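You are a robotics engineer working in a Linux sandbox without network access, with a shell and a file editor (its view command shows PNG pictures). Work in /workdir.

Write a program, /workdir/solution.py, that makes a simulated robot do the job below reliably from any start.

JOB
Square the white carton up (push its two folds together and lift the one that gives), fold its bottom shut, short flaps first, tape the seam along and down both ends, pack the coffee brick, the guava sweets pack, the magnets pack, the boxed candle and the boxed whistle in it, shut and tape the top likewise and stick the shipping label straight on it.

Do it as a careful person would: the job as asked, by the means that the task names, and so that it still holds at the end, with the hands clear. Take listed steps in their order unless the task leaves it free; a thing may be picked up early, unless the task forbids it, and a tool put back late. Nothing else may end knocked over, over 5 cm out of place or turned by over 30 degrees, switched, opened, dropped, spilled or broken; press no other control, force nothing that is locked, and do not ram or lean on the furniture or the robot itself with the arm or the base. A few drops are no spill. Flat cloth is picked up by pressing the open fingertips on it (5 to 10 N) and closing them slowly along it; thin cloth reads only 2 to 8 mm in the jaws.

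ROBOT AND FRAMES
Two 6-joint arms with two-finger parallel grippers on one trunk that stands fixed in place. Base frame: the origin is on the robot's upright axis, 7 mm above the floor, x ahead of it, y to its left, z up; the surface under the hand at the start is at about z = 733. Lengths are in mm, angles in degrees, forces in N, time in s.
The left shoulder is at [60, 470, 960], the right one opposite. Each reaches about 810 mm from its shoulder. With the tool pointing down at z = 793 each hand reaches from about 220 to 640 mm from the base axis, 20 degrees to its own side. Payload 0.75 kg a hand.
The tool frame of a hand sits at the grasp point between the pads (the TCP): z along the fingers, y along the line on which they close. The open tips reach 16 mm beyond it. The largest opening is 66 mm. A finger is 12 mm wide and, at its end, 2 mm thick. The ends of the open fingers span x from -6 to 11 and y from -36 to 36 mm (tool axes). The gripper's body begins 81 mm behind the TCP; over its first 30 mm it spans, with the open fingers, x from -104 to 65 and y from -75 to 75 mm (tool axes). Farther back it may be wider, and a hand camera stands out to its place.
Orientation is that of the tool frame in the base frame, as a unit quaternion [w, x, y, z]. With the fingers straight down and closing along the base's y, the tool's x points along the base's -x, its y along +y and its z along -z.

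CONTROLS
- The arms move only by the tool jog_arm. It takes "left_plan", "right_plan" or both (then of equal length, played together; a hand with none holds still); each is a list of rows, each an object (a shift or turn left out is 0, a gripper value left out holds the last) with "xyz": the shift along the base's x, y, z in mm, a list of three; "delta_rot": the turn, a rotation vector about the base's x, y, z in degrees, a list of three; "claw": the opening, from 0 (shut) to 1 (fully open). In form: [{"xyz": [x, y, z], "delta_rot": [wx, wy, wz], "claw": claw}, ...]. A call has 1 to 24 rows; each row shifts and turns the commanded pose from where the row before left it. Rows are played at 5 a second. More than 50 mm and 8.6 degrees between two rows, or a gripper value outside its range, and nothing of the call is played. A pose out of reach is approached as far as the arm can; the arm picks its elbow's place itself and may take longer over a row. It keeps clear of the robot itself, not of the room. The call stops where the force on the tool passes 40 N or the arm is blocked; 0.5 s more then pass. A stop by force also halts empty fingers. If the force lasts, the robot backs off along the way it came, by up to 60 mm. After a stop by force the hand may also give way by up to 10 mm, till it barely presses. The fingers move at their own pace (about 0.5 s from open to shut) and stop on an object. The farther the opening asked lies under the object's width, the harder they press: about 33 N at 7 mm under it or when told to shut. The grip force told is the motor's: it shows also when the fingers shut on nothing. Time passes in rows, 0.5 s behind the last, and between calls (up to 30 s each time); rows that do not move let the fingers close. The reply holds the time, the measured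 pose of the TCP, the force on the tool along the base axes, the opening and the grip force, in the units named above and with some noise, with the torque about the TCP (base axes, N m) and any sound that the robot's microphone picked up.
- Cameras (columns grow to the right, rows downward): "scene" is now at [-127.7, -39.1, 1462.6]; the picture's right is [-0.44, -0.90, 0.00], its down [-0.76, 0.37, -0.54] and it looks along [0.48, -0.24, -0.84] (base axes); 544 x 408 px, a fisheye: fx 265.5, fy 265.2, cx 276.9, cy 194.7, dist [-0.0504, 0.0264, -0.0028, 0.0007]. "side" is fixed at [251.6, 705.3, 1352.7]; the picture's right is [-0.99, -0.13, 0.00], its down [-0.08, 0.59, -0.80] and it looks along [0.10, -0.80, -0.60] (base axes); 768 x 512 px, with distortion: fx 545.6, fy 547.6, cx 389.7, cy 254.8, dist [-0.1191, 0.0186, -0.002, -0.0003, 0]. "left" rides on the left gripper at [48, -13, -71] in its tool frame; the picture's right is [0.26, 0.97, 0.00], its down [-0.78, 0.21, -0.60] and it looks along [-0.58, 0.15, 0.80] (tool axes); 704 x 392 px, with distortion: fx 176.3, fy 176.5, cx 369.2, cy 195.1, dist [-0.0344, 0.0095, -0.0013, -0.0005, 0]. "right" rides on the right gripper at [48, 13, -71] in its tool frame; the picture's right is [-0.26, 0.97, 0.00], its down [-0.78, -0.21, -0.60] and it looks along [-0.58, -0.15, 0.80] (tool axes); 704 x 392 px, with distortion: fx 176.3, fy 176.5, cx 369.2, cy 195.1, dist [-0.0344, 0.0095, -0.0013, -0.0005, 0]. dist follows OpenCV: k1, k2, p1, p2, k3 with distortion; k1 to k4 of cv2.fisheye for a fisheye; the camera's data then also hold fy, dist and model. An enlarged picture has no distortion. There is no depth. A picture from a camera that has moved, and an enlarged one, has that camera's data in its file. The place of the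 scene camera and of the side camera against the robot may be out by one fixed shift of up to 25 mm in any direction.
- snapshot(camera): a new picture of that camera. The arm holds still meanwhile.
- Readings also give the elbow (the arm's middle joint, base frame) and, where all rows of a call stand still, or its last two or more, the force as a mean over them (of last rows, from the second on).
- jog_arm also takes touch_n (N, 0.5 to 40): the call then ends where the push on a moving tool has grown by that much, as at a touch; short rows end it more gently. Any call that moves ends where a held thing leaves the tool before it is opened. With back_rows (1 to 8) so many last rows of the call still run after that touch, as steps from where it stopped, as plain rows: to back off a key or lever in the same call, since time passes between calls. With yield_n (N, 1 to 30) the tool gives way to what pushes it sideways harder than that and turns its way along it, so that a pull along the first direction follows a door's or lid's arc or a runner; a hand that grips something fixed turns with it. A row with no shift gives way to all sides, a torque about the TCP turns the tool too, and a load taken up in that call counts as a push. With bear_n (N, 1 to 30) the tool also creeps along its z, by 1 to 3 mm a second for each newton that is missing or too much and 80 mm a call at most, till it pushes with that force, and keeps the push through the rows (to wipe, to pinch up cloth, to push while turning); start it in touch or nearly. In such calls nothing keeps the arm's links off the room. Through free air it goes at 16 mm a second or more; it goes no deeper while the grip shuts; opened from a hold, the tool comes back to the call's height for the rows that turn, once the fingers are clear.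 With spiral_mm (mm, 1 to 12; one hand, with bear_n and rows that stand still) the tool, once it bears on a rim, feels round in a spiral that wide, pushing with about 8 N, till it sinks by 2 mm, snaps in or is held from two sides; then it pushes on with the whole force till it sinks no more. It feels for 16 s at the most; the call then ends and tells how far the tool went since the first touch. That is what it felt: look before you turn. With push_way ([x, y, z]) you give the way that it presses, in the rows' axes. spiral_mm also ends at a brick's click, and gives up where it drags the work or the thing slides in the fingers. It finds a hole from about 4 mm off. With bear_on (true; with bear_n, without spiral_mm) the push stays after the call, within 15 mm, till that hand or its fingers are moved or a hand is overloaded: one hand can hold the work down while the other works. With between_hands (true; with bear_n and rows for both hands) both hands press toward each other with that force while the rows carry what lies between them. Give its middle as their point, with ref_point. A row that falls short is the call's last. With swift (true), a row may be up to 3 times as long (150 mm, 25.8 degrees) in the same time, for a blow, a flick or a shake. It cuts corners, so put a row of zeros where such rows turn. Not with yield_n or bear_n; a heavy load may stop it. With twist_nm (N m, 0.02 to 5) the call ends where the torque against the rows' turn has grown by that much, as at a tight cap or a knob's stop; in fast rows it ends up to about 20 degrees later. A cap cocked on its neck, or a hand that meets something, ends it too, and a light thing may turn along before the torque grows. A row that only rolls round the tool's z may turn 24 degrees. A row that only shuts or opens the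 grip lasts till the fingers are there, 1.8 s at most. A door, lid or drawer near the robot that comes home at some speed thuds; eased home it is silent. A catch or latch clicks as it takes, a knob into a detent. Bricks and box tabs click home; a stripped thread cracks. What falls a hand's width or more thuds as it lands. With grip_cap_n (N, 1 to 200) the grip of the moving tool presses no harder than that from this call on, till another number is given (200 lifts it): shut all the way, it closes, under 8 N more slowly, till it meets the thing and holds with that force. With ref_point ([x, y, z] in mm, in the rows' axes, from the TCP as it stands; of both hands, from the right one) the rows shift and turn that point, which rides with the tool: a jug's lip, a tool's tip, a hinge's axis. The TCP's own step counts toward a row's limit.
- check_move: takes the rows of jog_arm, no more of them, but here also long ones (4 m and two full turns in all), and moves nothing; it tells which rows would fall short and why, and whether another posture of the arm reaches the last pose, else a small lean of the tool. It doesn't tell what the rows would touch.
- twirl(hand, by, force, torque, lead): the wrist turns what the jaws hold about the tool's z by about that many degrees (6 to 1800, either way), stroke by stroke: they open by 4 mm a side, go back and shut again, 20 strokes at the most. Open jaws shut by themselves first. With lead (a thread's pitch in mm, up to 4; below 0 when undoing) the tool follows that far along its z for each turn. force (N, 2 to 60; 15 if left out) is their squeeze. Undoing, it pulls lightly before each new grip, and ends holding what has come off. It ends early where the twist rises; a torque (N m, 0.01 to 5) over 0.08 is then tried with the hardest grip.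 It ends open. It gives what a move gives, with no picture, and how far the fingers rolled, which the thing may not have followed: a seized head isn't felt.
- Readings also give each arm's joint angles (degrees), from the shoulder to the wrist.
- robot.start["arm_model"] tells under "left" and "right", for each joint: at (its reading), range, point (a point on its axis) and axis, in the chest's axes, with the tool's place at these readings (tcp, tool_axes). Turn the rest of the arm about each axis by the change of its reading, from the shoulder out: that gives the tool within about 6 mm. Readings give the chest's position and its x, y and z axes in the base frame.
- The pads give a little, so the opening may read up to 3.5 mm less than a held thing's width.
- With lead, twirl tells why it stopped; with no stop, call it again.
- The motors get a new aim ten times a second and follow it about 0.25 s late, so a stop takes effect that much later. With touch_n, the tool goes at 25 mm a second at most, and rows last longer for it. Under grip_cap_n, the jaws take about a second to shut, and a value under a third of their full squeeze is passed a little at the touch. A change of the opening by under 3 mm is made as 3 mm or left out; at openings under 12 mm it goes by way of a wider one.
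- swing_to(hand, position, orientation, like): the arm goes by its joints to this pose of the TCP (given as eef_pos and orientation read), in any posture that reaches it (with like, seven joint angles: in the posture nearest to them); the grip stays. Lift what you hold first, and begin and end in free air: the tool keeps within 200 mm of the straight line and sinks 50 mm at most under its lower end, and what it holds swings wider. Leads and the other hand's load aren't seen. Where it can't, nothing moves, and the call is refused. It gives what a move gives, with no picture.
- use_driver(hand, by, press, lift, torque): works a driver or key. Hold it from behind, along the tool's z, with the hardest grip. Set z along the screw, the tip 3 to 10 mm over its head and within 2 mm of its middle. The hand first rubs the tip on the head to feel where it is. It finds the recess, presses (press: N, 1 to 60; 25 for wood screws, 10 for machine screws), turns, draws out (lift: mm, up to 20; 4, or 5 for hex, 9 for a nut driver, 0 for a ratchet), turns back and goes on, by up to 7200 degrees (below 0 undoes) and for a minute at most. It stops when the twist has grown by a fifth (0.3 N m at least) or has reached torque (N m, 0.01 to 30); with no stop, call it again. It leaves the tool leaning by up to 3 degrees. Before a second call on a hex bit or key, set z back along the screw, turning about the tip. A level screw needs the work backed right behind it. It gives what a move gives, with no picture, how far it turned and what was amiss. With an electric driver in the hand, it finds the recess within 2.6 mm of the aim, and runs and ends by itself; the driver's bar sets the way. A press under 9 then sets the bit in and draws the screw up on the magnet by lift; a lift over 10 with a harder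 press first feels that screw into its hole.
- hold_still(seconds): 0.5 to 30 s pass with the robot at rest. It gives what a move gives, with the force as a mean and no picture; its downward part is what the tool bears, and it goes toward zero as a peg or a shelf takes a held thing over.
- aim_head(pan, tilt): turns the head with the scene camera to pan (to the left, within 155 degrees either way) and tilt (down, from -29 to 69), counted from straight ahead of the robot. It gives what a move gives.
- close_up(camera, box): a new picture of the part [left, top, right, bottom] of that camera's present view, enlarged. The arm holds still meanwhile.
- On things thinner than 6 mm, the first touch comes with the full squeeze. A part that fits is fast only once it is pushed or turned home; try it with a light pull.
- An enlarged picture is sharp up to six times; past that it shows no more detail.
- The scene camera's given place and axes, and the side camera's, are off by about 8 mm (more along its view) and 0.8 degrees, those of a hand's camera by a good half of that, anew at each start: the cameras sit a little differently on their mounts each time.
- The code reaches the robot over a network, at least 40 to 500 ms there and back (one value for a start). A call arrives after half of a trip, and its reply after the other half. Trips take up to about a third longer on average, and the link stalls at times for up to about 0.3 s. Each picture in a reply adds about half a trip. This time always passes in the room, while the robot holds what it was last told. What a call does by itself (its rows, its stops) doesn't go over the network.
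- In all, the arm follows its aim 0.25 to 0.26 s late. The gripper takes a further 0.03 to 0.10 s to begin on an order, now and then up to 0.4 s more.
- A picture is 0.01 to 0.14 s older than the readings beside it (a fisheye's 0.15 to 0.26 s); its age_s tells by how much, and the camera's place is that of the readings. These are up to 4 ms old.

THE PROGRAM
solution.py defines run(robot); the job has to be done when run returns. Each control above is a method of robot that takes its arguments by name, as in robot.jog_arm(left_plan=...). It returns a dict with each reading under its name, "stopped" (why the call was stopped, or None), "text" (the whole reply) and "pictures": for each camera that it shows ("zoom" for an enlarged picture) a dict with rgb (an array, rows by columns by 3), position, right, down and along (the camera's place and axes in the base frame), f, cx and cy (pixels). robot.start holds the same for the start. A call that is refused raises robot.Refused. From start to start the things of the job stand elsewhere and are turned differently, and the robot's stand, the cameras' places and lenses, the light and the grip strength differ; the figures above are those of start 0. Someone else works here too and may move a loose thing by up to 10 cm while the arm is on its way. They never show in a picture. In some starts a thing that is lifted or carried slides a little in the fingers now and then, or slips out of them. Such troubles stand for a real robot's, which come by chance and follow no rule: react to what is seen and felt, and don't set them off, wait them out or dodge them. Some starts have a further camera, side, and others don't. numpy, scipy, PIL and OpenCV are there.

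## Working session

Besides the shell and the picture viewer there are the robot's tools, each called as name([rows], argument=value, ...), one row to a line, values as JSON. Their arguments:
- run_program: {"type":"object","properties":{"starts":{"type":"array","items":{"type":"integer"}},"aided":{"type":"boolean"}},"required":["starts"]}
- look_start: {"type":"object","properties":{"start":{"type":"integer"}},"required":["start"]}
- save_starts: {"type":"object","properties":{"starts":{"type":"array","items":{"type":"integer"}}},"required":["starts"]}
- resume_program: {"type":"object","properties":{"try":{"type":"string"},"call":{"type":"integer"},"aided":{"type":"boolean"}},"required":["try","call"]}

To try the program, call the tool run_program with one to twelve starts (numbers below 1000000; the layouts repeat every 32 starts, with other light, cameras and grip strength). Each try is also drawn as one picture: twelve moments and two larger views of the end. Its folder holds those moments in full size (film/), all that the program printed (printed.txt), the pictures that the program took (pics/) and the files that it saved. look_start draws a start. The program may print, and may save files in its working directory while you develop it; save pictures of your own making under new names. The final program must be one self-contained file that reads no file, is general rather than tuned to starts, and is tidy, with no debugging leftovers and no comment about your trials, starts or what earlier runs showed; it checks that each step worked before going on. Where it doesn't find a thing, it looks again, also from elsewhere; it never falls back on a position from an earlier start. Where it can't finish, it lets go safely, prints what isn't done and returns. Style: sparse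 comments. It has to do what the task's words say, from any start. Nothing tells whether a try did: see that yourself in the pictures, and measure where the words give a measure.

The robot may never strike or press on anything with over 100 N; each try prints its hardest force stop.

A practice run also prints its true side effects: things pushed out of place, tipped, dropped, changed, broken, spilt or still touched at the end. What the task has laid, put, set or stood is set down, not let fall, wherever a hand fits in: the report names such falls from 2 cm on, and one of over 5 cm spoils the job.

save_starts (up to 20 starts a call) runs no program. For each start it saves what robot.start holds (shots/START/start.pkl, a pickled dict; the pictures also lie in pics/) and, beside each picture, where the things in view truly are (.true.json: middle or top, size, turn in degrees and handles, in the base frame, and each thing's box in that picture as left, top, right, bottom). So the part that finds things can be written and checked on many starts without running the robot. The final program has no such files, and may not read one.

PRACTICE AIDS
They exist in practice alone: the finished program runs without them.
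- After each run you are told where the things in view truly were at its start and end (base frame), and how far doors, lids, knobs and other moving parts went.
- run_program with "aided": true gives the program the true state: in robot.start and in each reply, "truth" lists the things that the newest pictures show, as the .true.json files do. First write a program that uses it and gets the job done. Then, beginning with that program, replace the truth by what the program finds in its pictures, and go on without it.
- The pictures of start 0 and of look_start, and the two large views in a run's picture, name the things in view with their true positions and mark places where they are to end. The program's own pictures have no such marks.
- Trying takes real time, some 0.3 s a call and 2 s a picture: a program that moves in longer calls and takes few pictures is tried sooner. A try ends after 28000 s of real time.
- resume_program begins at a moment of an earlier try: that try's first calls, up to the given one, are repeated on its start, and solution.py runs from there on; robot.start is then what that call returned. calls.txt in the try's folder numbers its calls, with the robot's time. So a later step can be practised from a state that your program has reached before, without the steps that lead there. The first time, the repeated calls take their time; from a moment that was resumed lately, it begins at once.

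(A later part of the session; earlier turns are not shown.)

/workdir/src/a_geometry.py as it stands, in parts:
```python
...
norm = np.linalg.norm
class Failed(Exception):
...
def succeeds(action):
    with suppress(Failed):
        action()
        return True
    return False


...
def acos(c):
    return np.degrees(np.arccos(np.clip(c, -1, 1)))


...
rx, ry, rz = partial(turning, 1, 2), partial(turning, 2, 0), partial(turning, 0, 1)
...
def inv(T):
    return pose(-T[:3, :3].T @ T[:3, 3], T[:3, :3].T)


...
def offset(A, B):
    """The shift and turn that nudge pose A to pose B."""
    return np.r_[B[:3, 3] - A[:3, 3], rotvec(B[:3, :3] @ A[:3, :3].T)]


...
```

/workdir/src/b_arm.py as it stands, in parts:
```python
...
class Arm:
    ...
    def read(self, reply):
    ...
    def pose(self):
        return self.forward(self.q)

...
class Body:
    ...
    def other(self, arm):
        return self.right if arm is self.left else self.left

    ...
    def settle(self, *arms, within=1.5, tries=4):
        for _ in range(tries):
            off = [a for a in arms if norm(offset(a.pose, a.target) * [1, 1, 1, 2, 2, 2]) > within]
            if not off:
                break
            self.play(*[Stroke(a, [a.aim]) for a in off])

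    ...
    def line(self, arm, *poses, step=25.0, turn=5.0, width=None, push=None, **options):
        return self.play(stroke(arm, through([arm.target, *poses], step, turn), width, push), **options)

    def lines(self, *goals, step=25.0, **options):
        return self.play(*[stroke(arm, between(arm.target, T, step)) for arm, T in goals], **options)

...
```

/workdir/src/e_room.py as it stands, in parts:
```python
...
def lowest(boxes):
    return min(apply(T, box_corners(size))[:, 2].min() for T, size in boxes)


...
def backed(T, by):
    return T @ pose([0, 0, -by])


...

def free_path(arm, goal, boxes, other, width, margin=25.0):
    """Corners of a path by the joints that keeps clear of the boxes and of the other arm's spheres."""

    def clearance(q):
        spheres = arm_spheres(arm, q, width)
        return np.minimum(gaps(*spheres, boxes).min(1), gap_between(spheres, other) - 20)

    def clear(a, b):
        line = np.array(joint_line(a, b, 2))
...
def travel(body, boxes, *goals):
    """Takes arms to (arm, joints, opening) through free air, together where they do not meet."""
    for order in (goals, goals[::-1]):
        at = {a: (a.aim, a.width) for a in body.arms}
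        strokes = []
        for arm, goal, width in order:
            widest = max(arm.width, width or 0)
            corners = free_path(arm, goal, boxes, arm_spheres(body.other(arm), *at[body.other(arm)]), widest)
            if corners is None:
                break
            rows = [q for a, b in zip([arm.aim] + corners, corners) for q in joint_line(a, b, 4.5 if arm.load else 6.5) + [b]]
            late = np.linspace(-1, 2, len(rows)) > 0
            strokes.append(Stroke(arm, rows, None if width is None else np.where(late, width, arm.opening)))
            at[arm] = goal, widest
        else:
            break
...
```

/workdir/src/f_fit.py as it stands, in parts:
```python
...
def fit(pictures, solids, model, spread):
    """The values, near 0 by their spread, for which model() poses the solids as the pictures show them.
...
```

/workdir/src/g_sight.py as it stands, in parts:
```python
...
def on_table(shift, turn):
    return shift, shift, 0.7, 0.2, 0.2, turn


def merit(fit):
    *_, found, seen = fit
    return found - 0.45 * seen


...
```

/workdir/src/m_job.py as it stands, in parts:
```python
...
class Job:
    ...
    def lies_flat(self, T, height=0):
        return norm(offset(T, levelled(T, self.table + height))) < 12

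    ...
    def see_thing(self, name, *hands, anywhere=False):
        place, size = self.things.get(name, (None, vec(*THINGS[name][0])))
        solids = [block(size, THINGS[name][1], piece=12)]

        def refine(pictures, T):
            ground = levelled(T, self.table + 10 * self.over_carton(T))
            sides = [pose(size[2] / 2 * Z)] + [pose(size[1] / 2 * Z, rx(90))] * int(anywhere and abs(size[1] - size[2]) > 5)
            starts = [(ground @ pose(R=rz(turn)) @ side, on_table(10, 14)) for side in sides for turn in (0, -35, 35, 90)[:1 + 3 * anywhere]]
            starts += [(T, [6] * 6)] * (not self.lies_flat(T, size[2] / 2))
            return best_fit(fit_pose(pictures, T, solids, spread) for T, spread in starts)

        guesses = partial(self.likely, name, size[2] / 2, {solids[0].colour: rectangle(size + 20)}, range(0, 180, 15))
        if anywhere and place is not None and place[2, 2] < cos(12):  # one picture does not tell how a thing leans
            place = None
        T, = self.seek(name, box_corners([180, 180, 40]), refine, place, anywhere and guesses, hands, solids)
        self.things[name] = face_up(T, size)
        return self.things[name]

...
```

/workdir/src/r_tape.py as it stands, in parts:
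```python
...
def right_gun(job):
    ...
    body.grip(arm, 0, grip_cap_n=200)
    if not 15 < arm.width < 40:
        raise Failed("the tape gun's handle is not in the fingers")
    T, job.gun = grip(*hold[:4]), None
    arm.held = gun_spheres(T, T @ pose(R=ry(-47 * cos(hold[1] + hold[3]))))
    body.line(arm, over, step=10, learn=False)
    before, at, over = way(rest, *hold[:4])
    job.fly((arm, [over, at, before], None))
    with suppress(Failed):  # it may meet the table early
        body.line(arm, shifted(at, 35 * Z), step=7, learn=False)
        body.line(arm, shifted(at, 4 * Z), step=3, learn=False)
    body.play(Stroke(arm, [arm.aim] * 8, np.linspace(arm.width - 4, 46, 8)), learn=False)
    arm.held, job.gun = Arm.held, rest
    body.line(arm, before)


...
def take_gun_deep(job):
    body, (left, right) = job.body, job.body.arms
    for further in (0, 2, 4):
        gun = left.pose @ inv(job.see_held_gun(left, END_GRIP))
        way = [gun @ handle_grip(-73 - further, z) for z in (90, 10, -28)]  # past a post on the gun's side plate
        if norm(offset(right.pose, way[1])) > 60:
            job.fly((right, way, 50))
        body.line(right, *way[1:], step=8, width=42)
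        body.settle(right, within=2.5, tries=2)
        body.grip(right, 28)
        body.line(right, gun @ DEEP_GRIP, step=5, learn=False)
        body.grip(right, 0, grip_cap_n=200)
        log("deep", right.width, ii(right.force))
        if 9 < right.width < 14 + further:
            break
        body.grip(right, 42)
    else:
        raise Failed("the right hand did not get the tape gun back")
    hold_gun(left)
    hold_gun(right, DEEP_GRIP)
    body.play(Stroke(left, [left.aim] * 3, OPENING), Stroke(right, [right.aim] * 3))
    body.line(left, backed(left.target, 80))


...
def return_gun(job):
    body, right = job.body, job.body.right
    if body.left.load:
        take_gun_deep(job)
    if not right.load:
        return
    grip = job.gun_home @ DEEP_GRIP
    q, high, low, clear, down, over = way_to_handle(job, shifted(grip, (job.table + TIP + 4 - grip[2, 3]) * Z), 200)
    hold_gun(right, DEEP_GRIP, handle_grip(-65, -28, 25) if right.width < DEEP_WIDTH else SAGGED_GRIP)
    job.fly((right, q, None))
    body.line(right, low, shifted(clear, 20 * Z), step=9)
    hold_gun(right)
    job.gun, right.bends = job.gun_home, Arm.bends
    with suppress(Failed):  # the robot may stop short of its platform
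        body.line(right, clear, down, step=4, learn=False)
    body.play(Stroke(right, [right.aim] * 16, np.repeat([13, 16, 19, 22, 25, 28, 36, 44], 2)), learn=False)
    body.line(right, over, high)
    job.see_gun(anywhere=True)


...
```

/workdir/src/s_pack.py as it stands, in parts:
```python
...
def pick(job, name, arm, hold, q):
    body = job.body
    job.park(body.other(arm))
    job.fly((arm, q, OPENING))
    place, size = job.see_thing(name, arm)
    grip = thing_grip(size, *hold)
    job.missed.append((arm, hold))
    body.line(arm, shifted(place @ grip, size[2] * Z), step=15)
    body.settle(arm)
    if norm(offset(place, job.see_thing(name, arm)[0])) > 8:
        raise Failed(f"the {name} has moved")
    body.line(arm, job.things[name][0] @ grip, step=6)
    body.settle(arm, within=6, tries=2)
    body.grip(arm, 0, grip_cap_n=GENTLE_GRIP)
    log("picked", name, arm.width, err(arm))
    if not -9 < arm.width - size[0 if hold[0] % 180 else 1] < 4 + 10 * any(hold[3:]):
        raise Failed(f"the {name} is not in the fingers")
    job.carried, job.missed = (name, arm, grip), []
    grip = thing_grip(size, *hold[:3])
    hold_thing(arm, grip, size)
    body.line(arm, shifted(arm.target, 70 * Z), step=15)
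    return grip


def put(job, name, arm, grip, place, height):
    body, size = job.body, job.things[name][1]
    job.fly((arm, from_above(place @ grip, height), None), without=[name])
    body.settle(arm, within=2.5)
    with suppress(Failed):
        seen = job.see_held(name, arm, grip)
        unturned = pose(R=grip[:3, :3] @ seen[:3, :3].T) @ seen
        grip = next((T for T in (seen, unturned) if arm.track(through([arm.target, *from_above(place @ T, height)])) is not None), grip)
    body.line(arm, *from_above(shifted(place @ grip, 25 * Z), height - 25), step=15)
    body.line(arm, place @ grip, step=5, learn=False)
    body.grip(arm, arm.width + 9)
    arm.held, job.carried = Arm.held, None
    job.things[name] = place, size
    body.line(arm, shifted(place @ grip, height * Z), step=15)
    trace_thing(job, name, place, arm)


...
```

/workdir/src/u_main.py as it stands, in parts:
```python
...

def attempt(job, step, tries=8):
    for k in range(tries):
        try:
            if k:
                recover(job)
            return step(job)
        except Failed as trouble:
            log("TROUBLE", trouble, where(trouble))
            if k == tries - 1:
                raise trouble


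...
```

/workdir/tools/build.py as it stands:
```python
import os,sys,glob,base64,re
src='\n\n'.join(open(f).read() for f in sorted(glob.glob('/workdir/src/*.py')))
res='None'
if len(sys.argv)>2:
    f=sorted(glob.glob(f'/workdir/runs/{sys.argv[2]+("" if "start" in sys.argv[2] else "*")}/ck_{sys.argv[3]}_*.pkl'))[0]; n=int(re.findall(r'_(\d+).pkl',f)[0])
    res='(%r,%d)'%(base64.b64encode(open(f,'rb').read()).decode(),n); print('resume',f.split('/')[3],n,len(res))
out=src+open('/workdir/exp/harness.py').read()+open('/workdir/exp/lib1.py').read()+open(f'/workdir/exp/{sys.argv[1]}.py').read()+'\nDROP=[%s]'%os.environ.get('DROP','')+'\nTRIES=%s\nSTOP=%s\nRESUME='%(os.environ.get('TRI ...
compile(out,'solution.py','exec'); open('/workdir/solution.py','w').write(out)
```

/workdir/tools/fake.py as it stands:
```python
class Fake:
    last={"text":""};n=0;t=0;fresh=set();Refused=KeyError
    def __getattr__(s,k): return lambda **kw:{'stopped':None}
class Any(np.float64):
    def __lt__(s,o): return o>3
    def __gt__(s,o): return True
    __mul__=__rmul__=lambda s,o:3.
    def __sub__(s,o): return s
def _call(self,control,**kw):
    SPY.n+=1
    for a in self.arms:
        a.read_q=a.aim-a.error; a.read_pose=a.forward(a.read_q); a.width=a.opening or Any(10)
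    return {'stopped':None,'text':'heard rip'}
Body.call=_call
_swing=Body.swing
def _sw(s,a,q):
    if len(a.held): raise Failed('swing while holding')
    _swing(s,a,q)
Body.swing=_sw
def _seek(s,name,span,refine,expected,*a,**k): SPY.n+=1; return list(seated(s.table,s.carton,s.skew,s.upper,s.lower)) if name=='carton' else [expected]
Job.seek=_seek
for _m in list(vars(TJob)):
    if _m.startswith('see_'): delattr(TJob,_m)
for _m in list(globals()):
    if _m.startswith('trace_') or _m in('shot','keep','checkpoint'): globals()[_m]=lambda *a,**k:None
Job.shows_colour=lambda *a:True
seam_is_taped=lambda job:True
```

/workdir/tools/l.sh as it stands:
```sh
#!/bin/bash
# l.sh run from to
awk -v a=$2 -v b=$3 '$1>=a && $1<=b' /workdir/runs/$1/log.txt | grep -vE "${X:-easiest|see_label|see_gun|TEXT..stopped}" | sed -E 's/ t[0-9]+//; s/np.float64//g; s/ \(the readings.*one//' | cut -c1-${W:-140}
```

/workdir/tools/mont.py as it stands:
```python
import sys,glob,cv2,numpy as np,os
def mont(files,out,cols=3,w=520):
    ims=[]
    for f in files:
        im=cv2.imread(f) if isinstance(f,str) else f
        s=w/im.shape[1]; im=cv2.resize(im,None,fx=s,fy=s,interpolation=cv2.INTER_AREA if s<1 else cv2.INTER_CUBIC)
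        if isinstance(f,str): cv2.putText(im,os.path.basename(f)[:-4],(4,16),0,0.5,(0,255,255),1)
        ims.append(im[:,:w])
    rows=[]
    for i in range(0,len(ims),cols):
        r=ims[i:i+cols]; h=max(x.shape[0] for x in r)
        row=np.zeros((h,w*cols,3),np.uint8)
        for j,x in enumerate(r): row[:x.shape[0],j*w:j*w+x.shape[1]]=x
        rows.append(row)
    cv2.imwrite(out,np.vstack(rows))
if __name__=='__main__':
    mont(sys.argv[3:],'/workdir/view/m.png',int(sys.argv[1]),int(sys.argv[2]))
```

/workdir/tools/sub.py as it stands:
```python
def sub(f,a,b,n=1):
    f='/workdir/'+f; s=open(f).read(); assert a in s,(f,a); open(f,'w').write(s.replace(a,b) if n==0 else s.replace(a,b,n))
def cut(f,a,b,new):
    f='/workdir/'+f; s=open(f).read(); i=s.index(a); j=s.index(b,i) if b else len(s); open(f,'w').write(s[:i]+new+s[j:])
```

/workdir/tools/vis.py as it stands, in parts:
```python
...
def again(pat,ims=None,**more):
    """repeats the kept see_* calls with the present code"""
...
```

```bash
cd /workdir && python3 tools/mont.py 3 420 runs/117_start110/o_0422_0.jpg runs/117_start110/o_0422_1.jpg runs/117_start110/o_0425_0.jpg runs/117_start110/o_0425_1.jpg runs/117_start110/o_0428_1.jpg runs/117_start110/o_0439_0.jpg; cat src/f_fit.py; sed -n 1,77p src/g_sight.py; cat tools/vis.py
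```

```text
# ---------------------------------------------------------------- fitting shapes to pictures

WOOD = vec(1.32, 1, 0.73)
HUES = {"red": (3.5, 8, 0.4), "pink": (335, 19, 0.28), "blue": (212, 25, 0.3), "green": (135, 40, 0.3), "yellow": (52, 14, 0.42),
        "wood": (28, 9, 0.28), "tape": (25, 9, 0.68), "brown": (26, 16, 0.4)}


def ramp(value, width):
    return np.clip(0.5 + value / width, 0, 1)


def likeness(rgb, colour):
    """From 0 to 1, for colours balanced so that the table's wood is WOOD."""
    h, s, v = np.moveaxis(cv2.cvtColor(np.float32(rgb), cv2.COLOR_RGB2HSV), -1, 0)
    if colour in HUES:
        hue, within, least = HUES[colour]
        h = h + 30 * (s - 0.55) * (colour == "yellow")  # in shade only its saturation tells yellow from wood
        return ramp(within - np.abs(wrap(h - hue)), 5) * ramp(s - least, 0.12) * ramp(v - 0.14, 0.08)
    if colour == "table":
        return np.maximum(likeness(rgb, "wood"), likeness(rgb, "grey") / 2)
    if colour == "not wood":
        return 1 - likeness(rgb, "wood") * (1 - likeness(rgb, "tape"))
    return {"grey": ramp(0.3 - s, 0.2) * ramp(v - 0.4, 0.3), "white": ramp(0.2 - s, 0.15) * ramp(v - 1, 0.4),
            "black": ramp(0.75 - v - 0.7 * s, 0.25)}[colour]


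class Solid:
    """A prism over a convex outline, with its edges cut into short pieces."""

    def __init__(self, outline, low, high, colour, piece=16.0):
        outline = np.float32(outline)
        outline = np.c_[cv2.convexHull(outline)[:, 0], np.zeros(len(cv2.convexHull(outline)))]
        following = np.roll(outline, -1, 0)
        outward = np.cross(following - outline, Z)
        outward /= norm(outward, axis=1)[:, None]
        self.colour = colour
        self.normals, self.levels = np.r_[outward, [Z, -Z]], np.r_[(outward * outline).sum(1), high, -low]
        edges = [(a + z * Z, b + z * Z) for z in (low, high) for a, b in zip(outline, following)]
        edges += [(a + low * Z, a + high * Z) for a in outline]
        cuts = [np.linspace(a, b, int(np.ceil(norm(b - a) / piece)) + 1) for a, b in edges if norm(b - a) > 5]
        self.pieces = np.concatenate([np.stack([c[:-1], c[1:]], 1) for c in cuts])

    def hit(self, T, eye, rays):
        """How far along each ray it is met, and on which face."""
        slopes = rays @ (T[:3, :3] @ self.normals.T) + 1e-9
        t = (self.levels - self.normals @ apply(inv(T), eye)) / slopes
        entering = np.where(slopes < 0, t, -np.inf)
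        first = entering.max(-1)
        return np.where((first > 0) & (first <= np.where(slopes > 0, t, np.inf).min(-1)), first, 9.0), entering.argmax(-1)


def block(size, colour, middle=(0, 0, 0), piece=16.0):
    corners = box_corners(size) + middle
    return Solid(corners[::2, :2], corners[0, 2], corners[1, 2], colour, piece)


def circle(x, y, radius, corners=24):
    return np.array([(x + radius * cos(a), y + radius * sin(a)) for a in np.arange(corners) * 360 / corners])


def edge_evidence(picture, solids, poses, reach):
    """The pieces of edge in view (solid, place on it, normal in the picture), how well each shows at each offset, and its weight.

    Pieces that fall together in the picture share their weight."""
    owner = np.concatenate([[k] * len(s.pieces) for k, s in enumerate(solids)])
    local = np.concatenate([s.pieces for s in solids])
    ends = np.concatenate([apply(T, s.pieces) for s, T in zip(solids, poses)])
    rays = ends.mean(1) - picture.eye
    uv = picture.project(ends)
    keep = (norm(uv[:, 1] - uv[:, 0], axis=1) > 3) & np.all((uv > 4) & (uv < vec(*picture.rgb.shape[1::-1]) - 5), (1, 2))
    keep &= ~picture.hidden(ends.mean(1))
    for s, T in zip(solids, poses):
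        keep[keep] = s.hit(T, picture.eye, rays[keep])[0] > 1 - 1.5 / norm(rays[keep], axis=1)
    owner, local, ends, rays, uv = [a[keep] for a in (owner, local, ends, rays, uv)]
    across = np.cross(ends[:, 1] - ends[:, 0], rays)
    across *= 0.8 / norm(across, axis=1)[:, None]
    depth, face = np.swapaxes([s.hit(T, picture.eye, np.stack([rays - across, rays + across])) for s, T in zip(solids, poses)], 0, 1)
    front = depth.argmin(0)
    faces = np.concatenate([s.normals @ T[:3, :3].T for s, T in zip(solids, poses)])
    facing = faces[np.cumsum([0] + [len(s.normals) for s in solids])[front] + np.take_along_axis(face, front[None], 0)[0].astype(int)]
    depth = depth.min(0)
    colours = np.where(depth < 9, np.array([s.colour for s in solids])[front], "")
    step = ((depth[0, :, None] * (rays - across) - depth[1, :, None] * (rays + across)) * facing[0]).sum(1)
    keep = (colours[0] != colours[1]) | ((facing[0] * facing[1]).sum(1) < 0.85) | (np.abs(step) > 2.5)
    if not keep.any():
        return None
    normal = (uv[:, 1] - uv[:, 0])[:, ::-1] * [1, -1]
    normal *= (np.sign((normal * (picture.project(ends[:, 0] + across) - uv[:, 0])).sum(1)) / norm(normal, axis=1))[:, None]
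    along = np.linspace(uv[keep, 0], uv[keep, 1], 7)[1:-1, :, None] + normal[keep, None] * np.arange(-reach - 5, reach + 6)[:, None]
    strips = np.mean([cv2.remap(picture.balanced, np.float32(a), None, cv2.INTER_LINEAR, borderMode=cv2.BORDER_REPLICATE) for a in along], 0)
    light = np.log(strips + 0.15)
    contrast = norm(light[:, 6:-4] - light[:, 4:-6], axis=2)
    evidence = contrast / (contrast + 0.25)
    for colour in set(colours.ravel()) - {""}:
        sums = np.cumsum(likeness(strips, colour), 1)
        rise = (sums[:, 9:-1] - sums[:, 5:-5] - sums[:, 4:-6] + sums[:, :-10]) / 4
        evidence += 0.7 * np.maximum(rise * (1.0 * (colours[1, keep] == colour) - (colours[0, keep] == colour))[:, None], -0.2)
    normal, middle, length = normal[keep], uv[keep].mean(1), norm(uv[keep, 1] - uv[keep, 0], axis=1)
    apart = middle[:, None] - middle
    together = (np.abs((apart * normal).sum(2)) < 5) & (norm(apart, axis=2) < length / 2 + 1) & (np.abs(normal @ normal.T) > 0.95)
    return owner[keep], local[keep].mean(1), normal, np.float32(evidence), 1 / together.sum(0)


def fit(pictures, solids, model, spread):
    """The values, near 0 by their spread, for which model() poses the solids as the pictures show them.

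    Returns them with the number of pieces of edge that bear them out, and the number in view."""
    random = np.random.default_rng(0)
    spread = vec(*spread)
    x = np.zeros(len(spread))
    for width, reach, smooth in ((1, 60, 2.5), (0.4, 24, 1.5), (0.12, 8, 0.7)):
        poses = np.array([model(spread * (x + d)) for d in np.r_[[0 * x], 0.01 * np.eye(len(x))]])
        slopes, rows, weights = [], [], []
        for picture in pictures:
            seen = edge_evidence(picture, solids, poses[0], reach)
            if seen:
                owner, local, normal, evidence, weight = seen
                uv = picture.project(np.einsum("knij,nj->kni", poses[:, owner, :3], np.c_[local, np.ones(len(local))]))
                slopes.append(((uv[1:] - uv[0]) * normal).sum(2) / 0.01)
                rows.append(evidence)
                weights += list(weight)
        if not rows:
            return spread * x, 0, 0
        slopes, rows = np.hstack(slopes), np.vstack(rows)

        def read(rows, steps):
            columns = np.float32(steps @ slopes + reach)
            return cv2.remap(rows, columns, 0 * columns + np.arange(len(rows), dtype=np.float32), cv2.INTER_LINEAR)

        best, steps = 0 * x, width * random.normal(size=(1500, len(x)))
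        for k in range(9):
            scores = read(cv2.GaussianBlur(rows, (31, 1), smooth * max(2 - k / 3, 1)), steps).sum(1) - 0.5 * ((x + steps) ** 2).sum(1)
            elite = steps[np.argsort(-scores)[:40]]
            best, (a, b, c) = elite[0], elite[random.integers(40, size=(3, 400))]
            steps = np.r_[elite, [0 * x], a + (0.6 * (b - c) + 0.03 * width * random.normal(size=a.shape)) * (random.random(a.shape) < 0.8)]
        x, found = x + best, read(cv2.dilate(rows, np.ones((1, 3))), best[None])[0]
    inner = [(0.8 * s.pieces + 0.2 * s.pieces.mean((0, 1)), T) for s, T in zip(solids, model(spread * x)) if s.colour == solids[0].colour]
    shown, seen = colour_at(pictures, np.concatenate([apply(T, points) for points, T in inner]), solids[0].colour)
    return spread * x, (found > 0.55) @ weights * (shown.sum() >= 0.2 * seen.sum()), sum(weights)


def colour_at(pictures, points, colour):
    """For a grid of points, in how many pictures each has this colour, and in how many it is in view."""
    sights = [p.sample(points, np.dstack([likeness(p.balanced, colour), np.ones(p.rgb.shape[:2], np.float32)]))
              * ~p.hidden(points)[..., None] for p in pictures]
    return np.moveaxis(np.sum(sights, 0), 2, 0)


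def candidates(pictures, plan, outlines, turns, count=1, allowed=True, share=0.08):
    """The poses on a plan at which the outlines best cover their colours, and little around them does."""
    half = int(max(norm(outline, axis=1).max() for outline in outlines.values()) / plan.cell) + 6
    scores = np.zeros((len(turns), *plan.points.shape[:2]), np.float32)
    for colour, outline in outlines.items():
        shown, seen = colour_at(pictures, plan.points, colour)
        signs = np.float32((shown * allowed - share * seen) / np.maximum(seen, 1))
        for score, turn in zip(scores, turns):
            corners = np.int32(np.round(outline @ rz(turn)[:2, :2].T / plan.cell + half))
            pattern = cv2.fillConvexPoly(np.zeros((2 * half + 1,) * 2, np.float32), cv2.convexHull(corners[:, ::-1].copy()), 1)
            kernel = (1.7 * pattern - 0.7 * cv2.dilate(pattern, np.ones((9, 9)))) / pattern.sum()
            score += cv2.filter2D(signs, -1, kernel, borderType=cv2.BORDER_CONSTANT)
    score, found = np.where(allowed, scores.max(0), -1), []
    for _ in range(count):
        cell = np.unravel_index(score.argmax(), score.shape)
        found.append(pose(plan.points[cell], rz(turns[scores.argmax(0)[cell]])))
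        cv2.circle(score, cell[::-1], half // 2 + 4, -1, -1)
    return found
# ---------------------------------------------------------------- finding the things

TABLE = vec(750, 1210)
THINGS = {"coffee brick": ((100, 55, 36), "red"), "guava sweets pack": ((100, 50, 30), "pink"), "boxed candle": ((85, 40, 38), "yellow"),
          "boxed whistle": ((60, 45, 34), "green"), "magnets pack": ((70, 50, 24), "blue")}
GUN_SOLIDS = [block((127, 20.5, 31), "red", (-88, -17, 29), 11), Solid(circle(36, 8, 54.5), 5, 54, "tape"),
              Solid([*circle(141, -52, 12.5, 10), (75, -25), (80, 0)], 5, 53, "tape"),
              Solid(circle(36, 8, 37.5), 53, 54.3, "red"), Solid(circle(141, -52, 12, 10), 54, 58, "black")]
GUN_SPAN = box_corners([370, 170, 90]) + 29 * Z
LABEL_SOLIDS = [block((114, 76, 0.4), "white", piece=12)]
CARTON_SOLIDS = [block(size, "grey", piece=28) for _, size in carton_boxes(np.eye(4))]
SEAM_TAPE = block((250, 48, 41), "brown", (0, 0, HALF_HEIGHT - 18), 28)


def rectangle(size, middle=(0, 0)):
    return box_corners([*size[:2], 0])[::2, :2] + middle


def fit_pose(pictures, T, solids, spread, pivot=np.eye(4)):
    """The pose near T of a rigid thing; the spread is that of shifts and turns along the axes of its pivot."""
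    def model(x):
        return [T @ pivot @ nudged(np.eye(4), x) @ inv(pivot)] * len(solids)
    x, found, seen = fit(pictures, solids, model, spread)
    return model(x)[0], found, seen


def on_table(shift, turn):
    return shift, shift, 0.7, 0.2, 0.2, turn


def merit(fit):
    *_, found, seen = fit
    return found - 0.45 * seen


best_fit = partial(max, key=merit)


def sure(found, seen, least):
    return found >= max(np.clip(0.45 * seen + 7, 14, least), 0.52 * seen)


def fit_fallen(pictures, T, solids, table, rests, count=10000):
    """The pose of a thing that may lie any way up on these boxes, if the first picture shows its main colour at T.

    The first of several solids may hang over the table's edge."""
    def borne(points):
        return points[:, 2].min() > table - 12 and gaps(points, 0, rests).min() < 16

    random, ray = np.random.default_rng(0), T[:3, 3] - pictures[0].eye
    feet = np.vstack([solid.pieces[:, 0] for solid in solids[1:] or solids])
    turns = Rotation.from_quat(random.normal(size=(count, 4))).as_matrix()
    spots = random.choice(np.vstack([random.choice(s.pieces[:, 0], (500, 4)).mean(1) for s in solids if s.colour == solids[0].colour]), count)
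    places = T[:3, 3] - np.einsum("nij,nj->ni", turns, spots)
    places += np.outer(table + random.exponential(9, count) - places[:, 2] - (turns[:, 2] @ feet.T).min(1), ray / ray[2])
    cover = 0
    for solid, colour in zip(solids, (solids[0].colour, "not wood", "tape")):
        inner = 0.8 * random.choice(solid.pieces[:, 0], 40) + 0.2 * solid.pieces.mean((0, 1))
        shown, seen = colour_at(pictures, inner @ turns.swapaxes(1, 2) + places[:, None], colour)
        cover += (shown - 0.3 * seen).mean(1)
    fits = [(pose(places[k], turns[k]), 0, 0) for k in np.argsort(cover)[-70:]]
    for number, spread in ((70, 14), (12, 12), (4, 5)) if cover.max() > 0 else ():
        fits = [fit_pose(pictures, T, solids, [spread] * 6) for T, _, _ in fits[-number:]]
        fits = sorted(((T, found * borne(apply(T, feet)), seen) for T, found, seen in fits), key=merit)
    return fits[-1]


def levelled(T, height):
    return pose([*T[:2, 3], height], rz(heading(T[:3, 0])))


def face_up(T, size):
    """The same box with its z axis up, or toward the robot if it stands on end."""
    roll = max(range(0, 360, 90), key=lambda a: T[:3, :3] @ rx(a) @ Z @ [-0.2, 0, 1])
    return T @ pose(R=rx(roll)), size[[0, 2, 1]] if roll % 180 else size


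exec(open('/workdir/tools/load.py').read())
def woodof(ps):
    v=np.concatenate([p.rgb.reshape(-1,1,3) for p in ps]); h,s,l=hsv(v); return np.median(v[(h>=10)&(h<=20)&(s>70)&(s<170)&(l>60)],0)
AL,AR=arms()
def prep(p,wood,ql=PARKED,qr=PARKED,wl=66,wr=66,boxes=()):
    p.balanced=np.float32(p.rgb*WOOD/wood); a,b=arm_spheres(AL,ql,wl),arm_spheres(AR,qr,wr); p.spheres=(np.r_[a[0][0],b[0][0]],np.r_[a[1],b[1]]); p.boxes=[PLATFORM,*boxes]; return p
def sheet(ims,n,name='m',k=1):
    ims=[cv2.resize(i,None,fx=k,fy=k,interpolation=cv2.INTER_AREA) for i in ims]
    h,w=max(i.shape[0] for i in ims),max(i.shape[1] for i in ims); ims=[cv2.copyMakeBorder(i,0,h-i.shape[0],0,w-i.shape[1],0) for i in ims]; ims+=[ims[0]*0]*(-len(ims)%n)
    cv2.imwrite(f'/workdir/view/{name}.png',np.vstack([np.hstack(ims[i:i+n]) for i in range(0,len(ims),n)]))
def again(pat,ims=None,**more):
    """repeats the kept see_* calls with the present code"""
    global SPY
    class S: n=t=0
    for f in sorted(glob.glob('/workdir/runs/'+pat)):
        SPY=S(); (before,looks),SPY.T=loads(open(f,'rb').read()); SPY.fresh=set(SPY.T); SPY.T.setdefault('right wall',{'now':90}); job,m,a,k=loads(before); k.pop('flaps',0) and k.update(by=fit_flaps); k.update(more); _RATIO.clear(); _OV.clear()
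        def look(c,*_,**__):
            if not looks: raise Failed('no more pictures')
            c,p=looks.pop(0); p.balanced=np.float32(p.rgb*job.body.balance[c]); return p
        job.look=look; job.park=lambda *a:None
        try: v=versus(job,m,a,getattr(Job,m)(job,*a,**k))
        except (Failed,ValueError) as e: v=(str(e)[:30],)
        print(f[14:-4].replace('/kp_',' ').replace('start',''),*_RATIO,*v)
        if ims is not None: ims+=_OV
```

View /workdir/view/m.png

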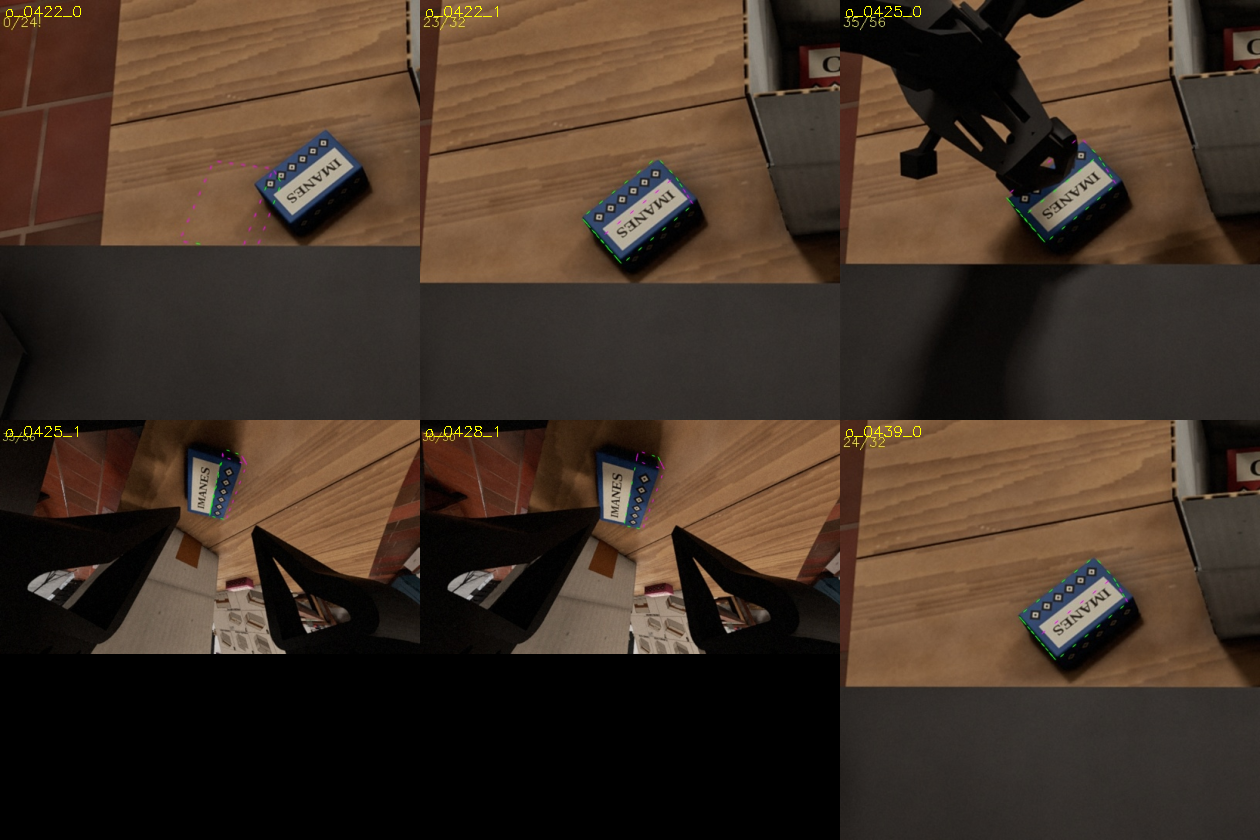

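```bash
cd /workdir && cat > /tmp/t5.py <<'E'
import glob
exec(open('/workdir/tools/vis.py').read())
_fp=fit_pose
def fit_pose(p,T,s,sp,*a,**k):
    r=_fp(p,T,s,sp,*a,**k); print('   z%.0f->%.0f tilt %.0f sp%s %.0f/%.0f m%.1f'%(T[2,3],r[0][2,3],acos(np.abs(r[0][2,:3]).max()),sp[2],r[1],r[2],merit(r)),end=''); return r
for n in '0422 0425 0428 0439 0442 0445'.split(): again(f'117_start110/kp_{n}_see_thing.pkl')
E
python3 /tmp/t5.py | cut -c1-900; grep -n "def versus" -A16 exp/lib1.py | cut -c1-250
```

```text
   z744->744 tilt 0 sp0.7 0/30 m-13.3   z744->744 tilt 0 sp0.7 0/39 m-17.6   z744->744 tilt 0 sp0.7 0/24 m-10.8   z744->744 tilt 0 sp0.7 0/31 m-13.9   z757->755 tilt 16 sp0.7 0/37 m-16.5   z757->769 tilt 4 sp0.7 0/39 m-17.6   z757->751 tilt 5 sp0.7 0/36 m-16.2   z757->755 tilt 1 sp0.7 0/28 m-12.5   z744->744 tilt 0 sp0.7 21/32 m7.0   z744->744 tilt 0 sp0.7 20/31 m6.3   z744->744 tilt 0 sp0.7 17/39 m-0.6   z744->744 tilt 0 sp0.7 14/32 m-0.4   z757->730 tilt 4 sp0.7 23/32 m8.6   z757->739 tilt 11 sp0.7 19/39 m1.4   z757->750 tilt 7 sp0.7 17/39 m-0.6   z757->760 tilt 1 sp0.7 0/37 m-16.5117_110 0422_see_thing 0/24! 23/32 magnets p (10 9 -14; -0.8) (24 50)
   z757->758 tilt 0 sp0.7 29/59 m2.4   z730->728 tilt 4 sp6 36/56 m10.6117_110 0425_see_thing 35/56 magnets p (14 12 -16; -0.9) (24 50)
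   z757->758 tilt 0 sp0.7 30/56 m5.3   z728->730 tilt 4 sp6 31/51 m7.9117_110 0428_see_thing 30/50 magnets p (12 11 -14; -0.5) (24 50)
   z757->757 tilt 0 sp0.7 22/34 m6.5   z757->757 tilt 0 sp0.7 12/39 m-5.6   z757->757 tilt 0 sp0.7 18/39 m0.4   z757->757 tilt 0 sp0.7 14/33 m-0.7   z744->738 tilt 3 sp0.7 20/31 m5.6   z744->739 tilt 5 sp0.7 12/39 m-5.6   z744->745 tilt 14 sp0.7 15/39 m-2.6   z744->733 tilt 16 sp0.7 16/32 m1.9   z730->729 tilt 6 sp6 25/33 m9.9117_110 0439_see_thing 24/32 magnets p (12 10 -15; -2.1) (24 50)
   z757->757 tilt 0 sp0.7 17/51 m-5.8   z729->725 tilt 8 sp6 37/47 m15.6117_110 0442_see_thing 36/46 magnets p (14 11 -19; -1.2) (24 50)
   z757->757 tilt 0 sp0.7 24/59 m-2.3   z725->713 tilt 10 sp6 35/40 m17.0117_110 0445_see_thing 35/40 magnets p (19 15 -31; -1.2) (24 50)
36:def versus(s,m,a,r):
37-    if m=='see_carton':
38-        K=nearframe(s.carton); d=offset(K,s.carton); return 'at',ii([*s.carton[:2,3],heading(s.carton[:3,0])]),'err',ii(d[[0,1,2,5]]),'skew %.0f'%s.skew,ii(s.upper),angles().split(' at')[0]
39-    if m=='see_gun': return d2(r@pose(29*Z),fresh('red tape gun'),0,360),
40-    if m=='see_label': return d2(r,fresh('shipping label'),90,360),
41-    if m=='see_thing': return a[0][:9],d2(r[0],fresh(a[0])),ii(r[1][1:])
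42-    if m=='see_held': return a[0][:9],d2(a[1].pose@inv(r),fresh(a[0])),'slid',ii(offset(a[2],r))
43-    if m=='see_held_gun':
44-        G=a[0].pose@inv(r); return 'roller err',ii(apply(G,ROLLER)-apply(tgun(G),ROLLER)),'slid',ii(offset(a[1],r)),a[0].width
45-    if m=='see_held_label': return 'grip',ii(r[:3,3]),fresh('shipping label')
46-    if m=='see_stuck_label': return ii(r[:3,3]),heading(r[:3,0]),d2(s.lid@r,fresh('shipping label'),90,360)
47-    return r,
48-class TJob(Job):
49-    def look(s,*a,**k):
50-        p=Job.look(s,*a,**k); q=Picture(dict(p.data,rgb=p.rgb)); q.pose,q.spheres,q.boxes=p.pose,p.spheres,p.boxes; _LOOKS.append((a[0],q)); return p
51-def _wrap(m):
52-    def f(s,*a,**k):
```

```bash
cd /workdir && cat > /tmp/p.py <<'E'
exec(open('/workdir/tools/sub.py').read())
cut('src/m_job.py','''            sides = [pose(size[2] / 2 * Z)]''','''
        guesses = partial(self.likely, name, size[2] / 2''','''            either = size[2] > size[1] + 5 or anywhere and size[1] > size[2] + 5
            sides = [pose(size[2] / 2 * Z), pose(size[1] / 2 * Z, rx(90))][:1 + either]
            fits = [fit_pose(pictures, ground @ pose(R=rz(turn)) @ side, solids, on_table(10, 14), inv(side))
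                    for side in sides for turn in (0, -35, 35, 90)[:1 + 3 * anywhere]]
            if not self.lies_flat(T, size[2] / 2):
                fits.append(fit_pose(pictures, T, solids, [6] * 6))
            return max(fits, key=lambda fit: merit(fit) - fit[0][2, 3] / 6 + min(lowest([(fit[0], size)]), self.table - 5))
''')
sub('src/e_room.py','''    for order in (goals, goals[::-1]):
''','''    for margin, order in itertools.product((25, 15, 8), (goals, goals[::-1])[:len(goals)]):
''')
sub('src/e_room.py','''at[body.other(arm)]), widest)''','''at[body.other(arm)]), widest, margin)''')
sub('src/e_room.py','''other, width, margin=25.0)''','''other, width, margin)''')
sub('src/r_tape.py','''body.line(left, backed(left.target, 80))''','''body.line(left, backed(left.target, 105))''')
sub('src/b_arm.py','''    def lines(self, *goals''','''    def approach(self, arm, *poses, **options):
        """A line on which the robot may stop a little short, to keep off its platform."""
        if not succeeds(partial(self.line, arm, *poses, **options)) and norm(offset(arm.pose, poses[-1])) > 11:
            raise Failed(f"the {arm.name} hand is held up")

    def lines(self, *goals''')
sub('src/r_tape.py','''    with suppress(Failed):  # the robot may stop short of its platform
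        body.line(right, clear, down, step=4, learn=False)
''','''    body.approach(right, clear, down, step=4, learn=False)
''')
sub('src/r_tape.py','''    with suppress(Failed):
        body.line(right, grip, step=5)
        body.settle(right, within=6, tries=2)
''','''    body.approach(right, grip, step=5)
    body.settle(right, within=6, tries=2)
''')
sub('src/s_pack.py','body.line(arm, job.things[name][0] @ grip, step=6)','body.approach(arm, job.things[name][0] @ grip, step=6)')
sub('src/s_pack.py','body.line(arm, place @ grip, step=5, learn=False)','body.approach(arm, place @ grip, step=5, learn=False)')
E
python3 /tmp/p.py; grep -n "free_path\|lowest(" src/*.py | cut -c1-120;  python3 /tmp/t5.py | cut -c1-900; W=220 tools/l.sh 117_start105 128 150
```

```text
src/e_room.py:32:def lowest(boxes):
src/e_room.py:88:def free_path(arm, goal, boxes, other, width, margin):
src/e_room.py:140:            corners = free_path(arm, goal, boxes, arm_spheres(body.other(arm), *at[body.other(arm)]), 
src/g_sight.py:129:    return shifted(C, (height - lowest(carton_boxes(C, 0 * upper, lower, skew))) * Z), skew, upper, l
src/g_sight.py:161:    table = lowest(carton_boxes(C, 0 * upper, lower, skew))
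src/m_job.py:169:            return max(fits, key=lambda fit: merit(fit) - fit[0][2, 3] / 6 + min(lowest([(fit[0], size)
   z744->744 tilt 0 sp0.7 0/30 m-13.3   z744->744 tilt 0 sp0.7 0/39 m-17.6   z744->744 tilt 0 sp0.7 0/24 m-10.8   z744->744 tilt 0 sp0.7 0/31 m-13.9   z757->757 tilt 0 sp0.7 0/32 m-14.4   z757->757 tilt 0 sp0.7 0/39 m-17.6   z757->757 tilt 0 sp0.7 0/37 m-16.7   z757->757 tilt 0 sp0.7 0/38 m-17.0   z744->744 tilt 0 sp0.7 21/32 m7.0   z744->744 tilt 0 sp0.7 21/32 m6.4   z744->744 tilt 0 sp0.7 17/39 m-0.6   z744->744 tilt 0 sp0.7 14/32 m-0.4   z757->757 tilt 0 sp0.7 23/35 m7.2   z757->757 tilt 0 sp0.7 14/34 m-1.4   z757->757 tilt 0 sp0.7 17/39 m-0.6   z757->757 tilt 0 sp0.7 12/39 m-5.6117_110 0422_see_thing 0/24! 21/31 magnets p (9 9 0; -0.7) (50 24)
   z757->758 tilt 0 sp0.7 30/59 m3.4   z744->744 tilt 0 sp0.7 49/60 m21.9   z730->728 tilt 4 sp6 36/56 m10.6117_110 0425_see_thing 48/59 magnets p (-0 0 -0; -0.3) (50 24)
   z757->758 tilt 0 sp0.7 30/56 m5.3   z744->744 tilt 0 sp0.7 42/56 m17.2   z728->730 tilt 4 sp6 31/51 m7.9117_110 0428_see_thing 42/55 magnets p (-0 -0 0; -0.5) (50 24)
   z757->757 tilt 0 sp0.7 22/35 m6.2   z757->757 tilt 0 sp0.7 14/39 m-3.6   z757->757 tilt 0 sp0.7 17/39 m-0.6   z757->757 tilt 0 sp0.7 14/33 m-0.7   z744->744 tilt 0 sp0.7 25/32 m10.6   z744->744 tilt 0 sp0.7 26/32 m11.4   z744->744 tilt 0 sp0.7 13/39 m-4.6   z744->744 tilt 0 sp0.7 14/32 m-0.4   z730->729 tilt 6 sp6 25/33 m9.9117_110 0439_see_thing 25/31 magnets p (0 0 0; -1.1) (50 24)
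   z757->757 tilt 0 sp0.7 17/51 m-5.8   z744->744 tilt 0 sp0.7 52/60 m24.8   z729->725 tilt 8 sp6 37/47 m15.6117_110 0442_see_thing 51/59 magnets p (1 0 -0; -0.4) (50 24)
   z757->757 tilt 0 sp0.7 22/58 m-3.8   z744->744 tilt 0 sp0.7 47/55 m21.8   z725->713 tilt 10 sp6 35/40 m17.0117_110 0445_see_thing 46/55 magnets p (1 0 -0; -0.4) (50 24)
129 picked guava sweets pack 49.40 [-0.2  0.1  0.3  0.2 -0.1 -0. ]
135 see_held 66/67 guava swe (0 1 -0; -0.6) slid (0 0 0 -1 -1 0)
137 TEXT ["left hand out of reach, approached as far as the arm can: row 5 (row 5: the arm would meet the robot's body; short by 4.0 mm and 0.0 degrees)"]
137 TROUBLE a move was out of reach make_room:2522>move_aside:2501>put:2400>line:394>move:333
139 see_carton 60/66 at (359 -188 110) err (1 0 0 0) skew 88 (0 0 0 0) W2 B[0 - 0? 0] T[0 0? 0 0?]
144 see_held 62/68 guava swe (2 0 -1; -0.1) slid (0 1 1 0 0 0)
148 guava sweets pack  in K (293 -8 -108) want (292 -8 -110) yaw -21.96 tilt 0 e (0 0 -2 0 0 0) 58.40 carton (-1 0 0)
150 see_carton 61/66 at (359 -188 110) err (1 -1 0 0) skew 88 (0 0 0 0) W2 B[0? - 0? 0] T[0? 0? 0? 0?]
```

```bash
cd /workdir && sed -i 's/def attempt(job, step, tries=8)/def attempt(job, step, tries=12)/' src/u_main.py && python3 tools/dryall.py 1035 1034 1027 1036 1047 1032; TRIES=7 python3 tools/build.py full
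```

```text
1035: 516c; 1034: 528c; 1027: 467c; 1036: 515c fold2-9; 1047: 455c drag; 1032: 530c; 
```

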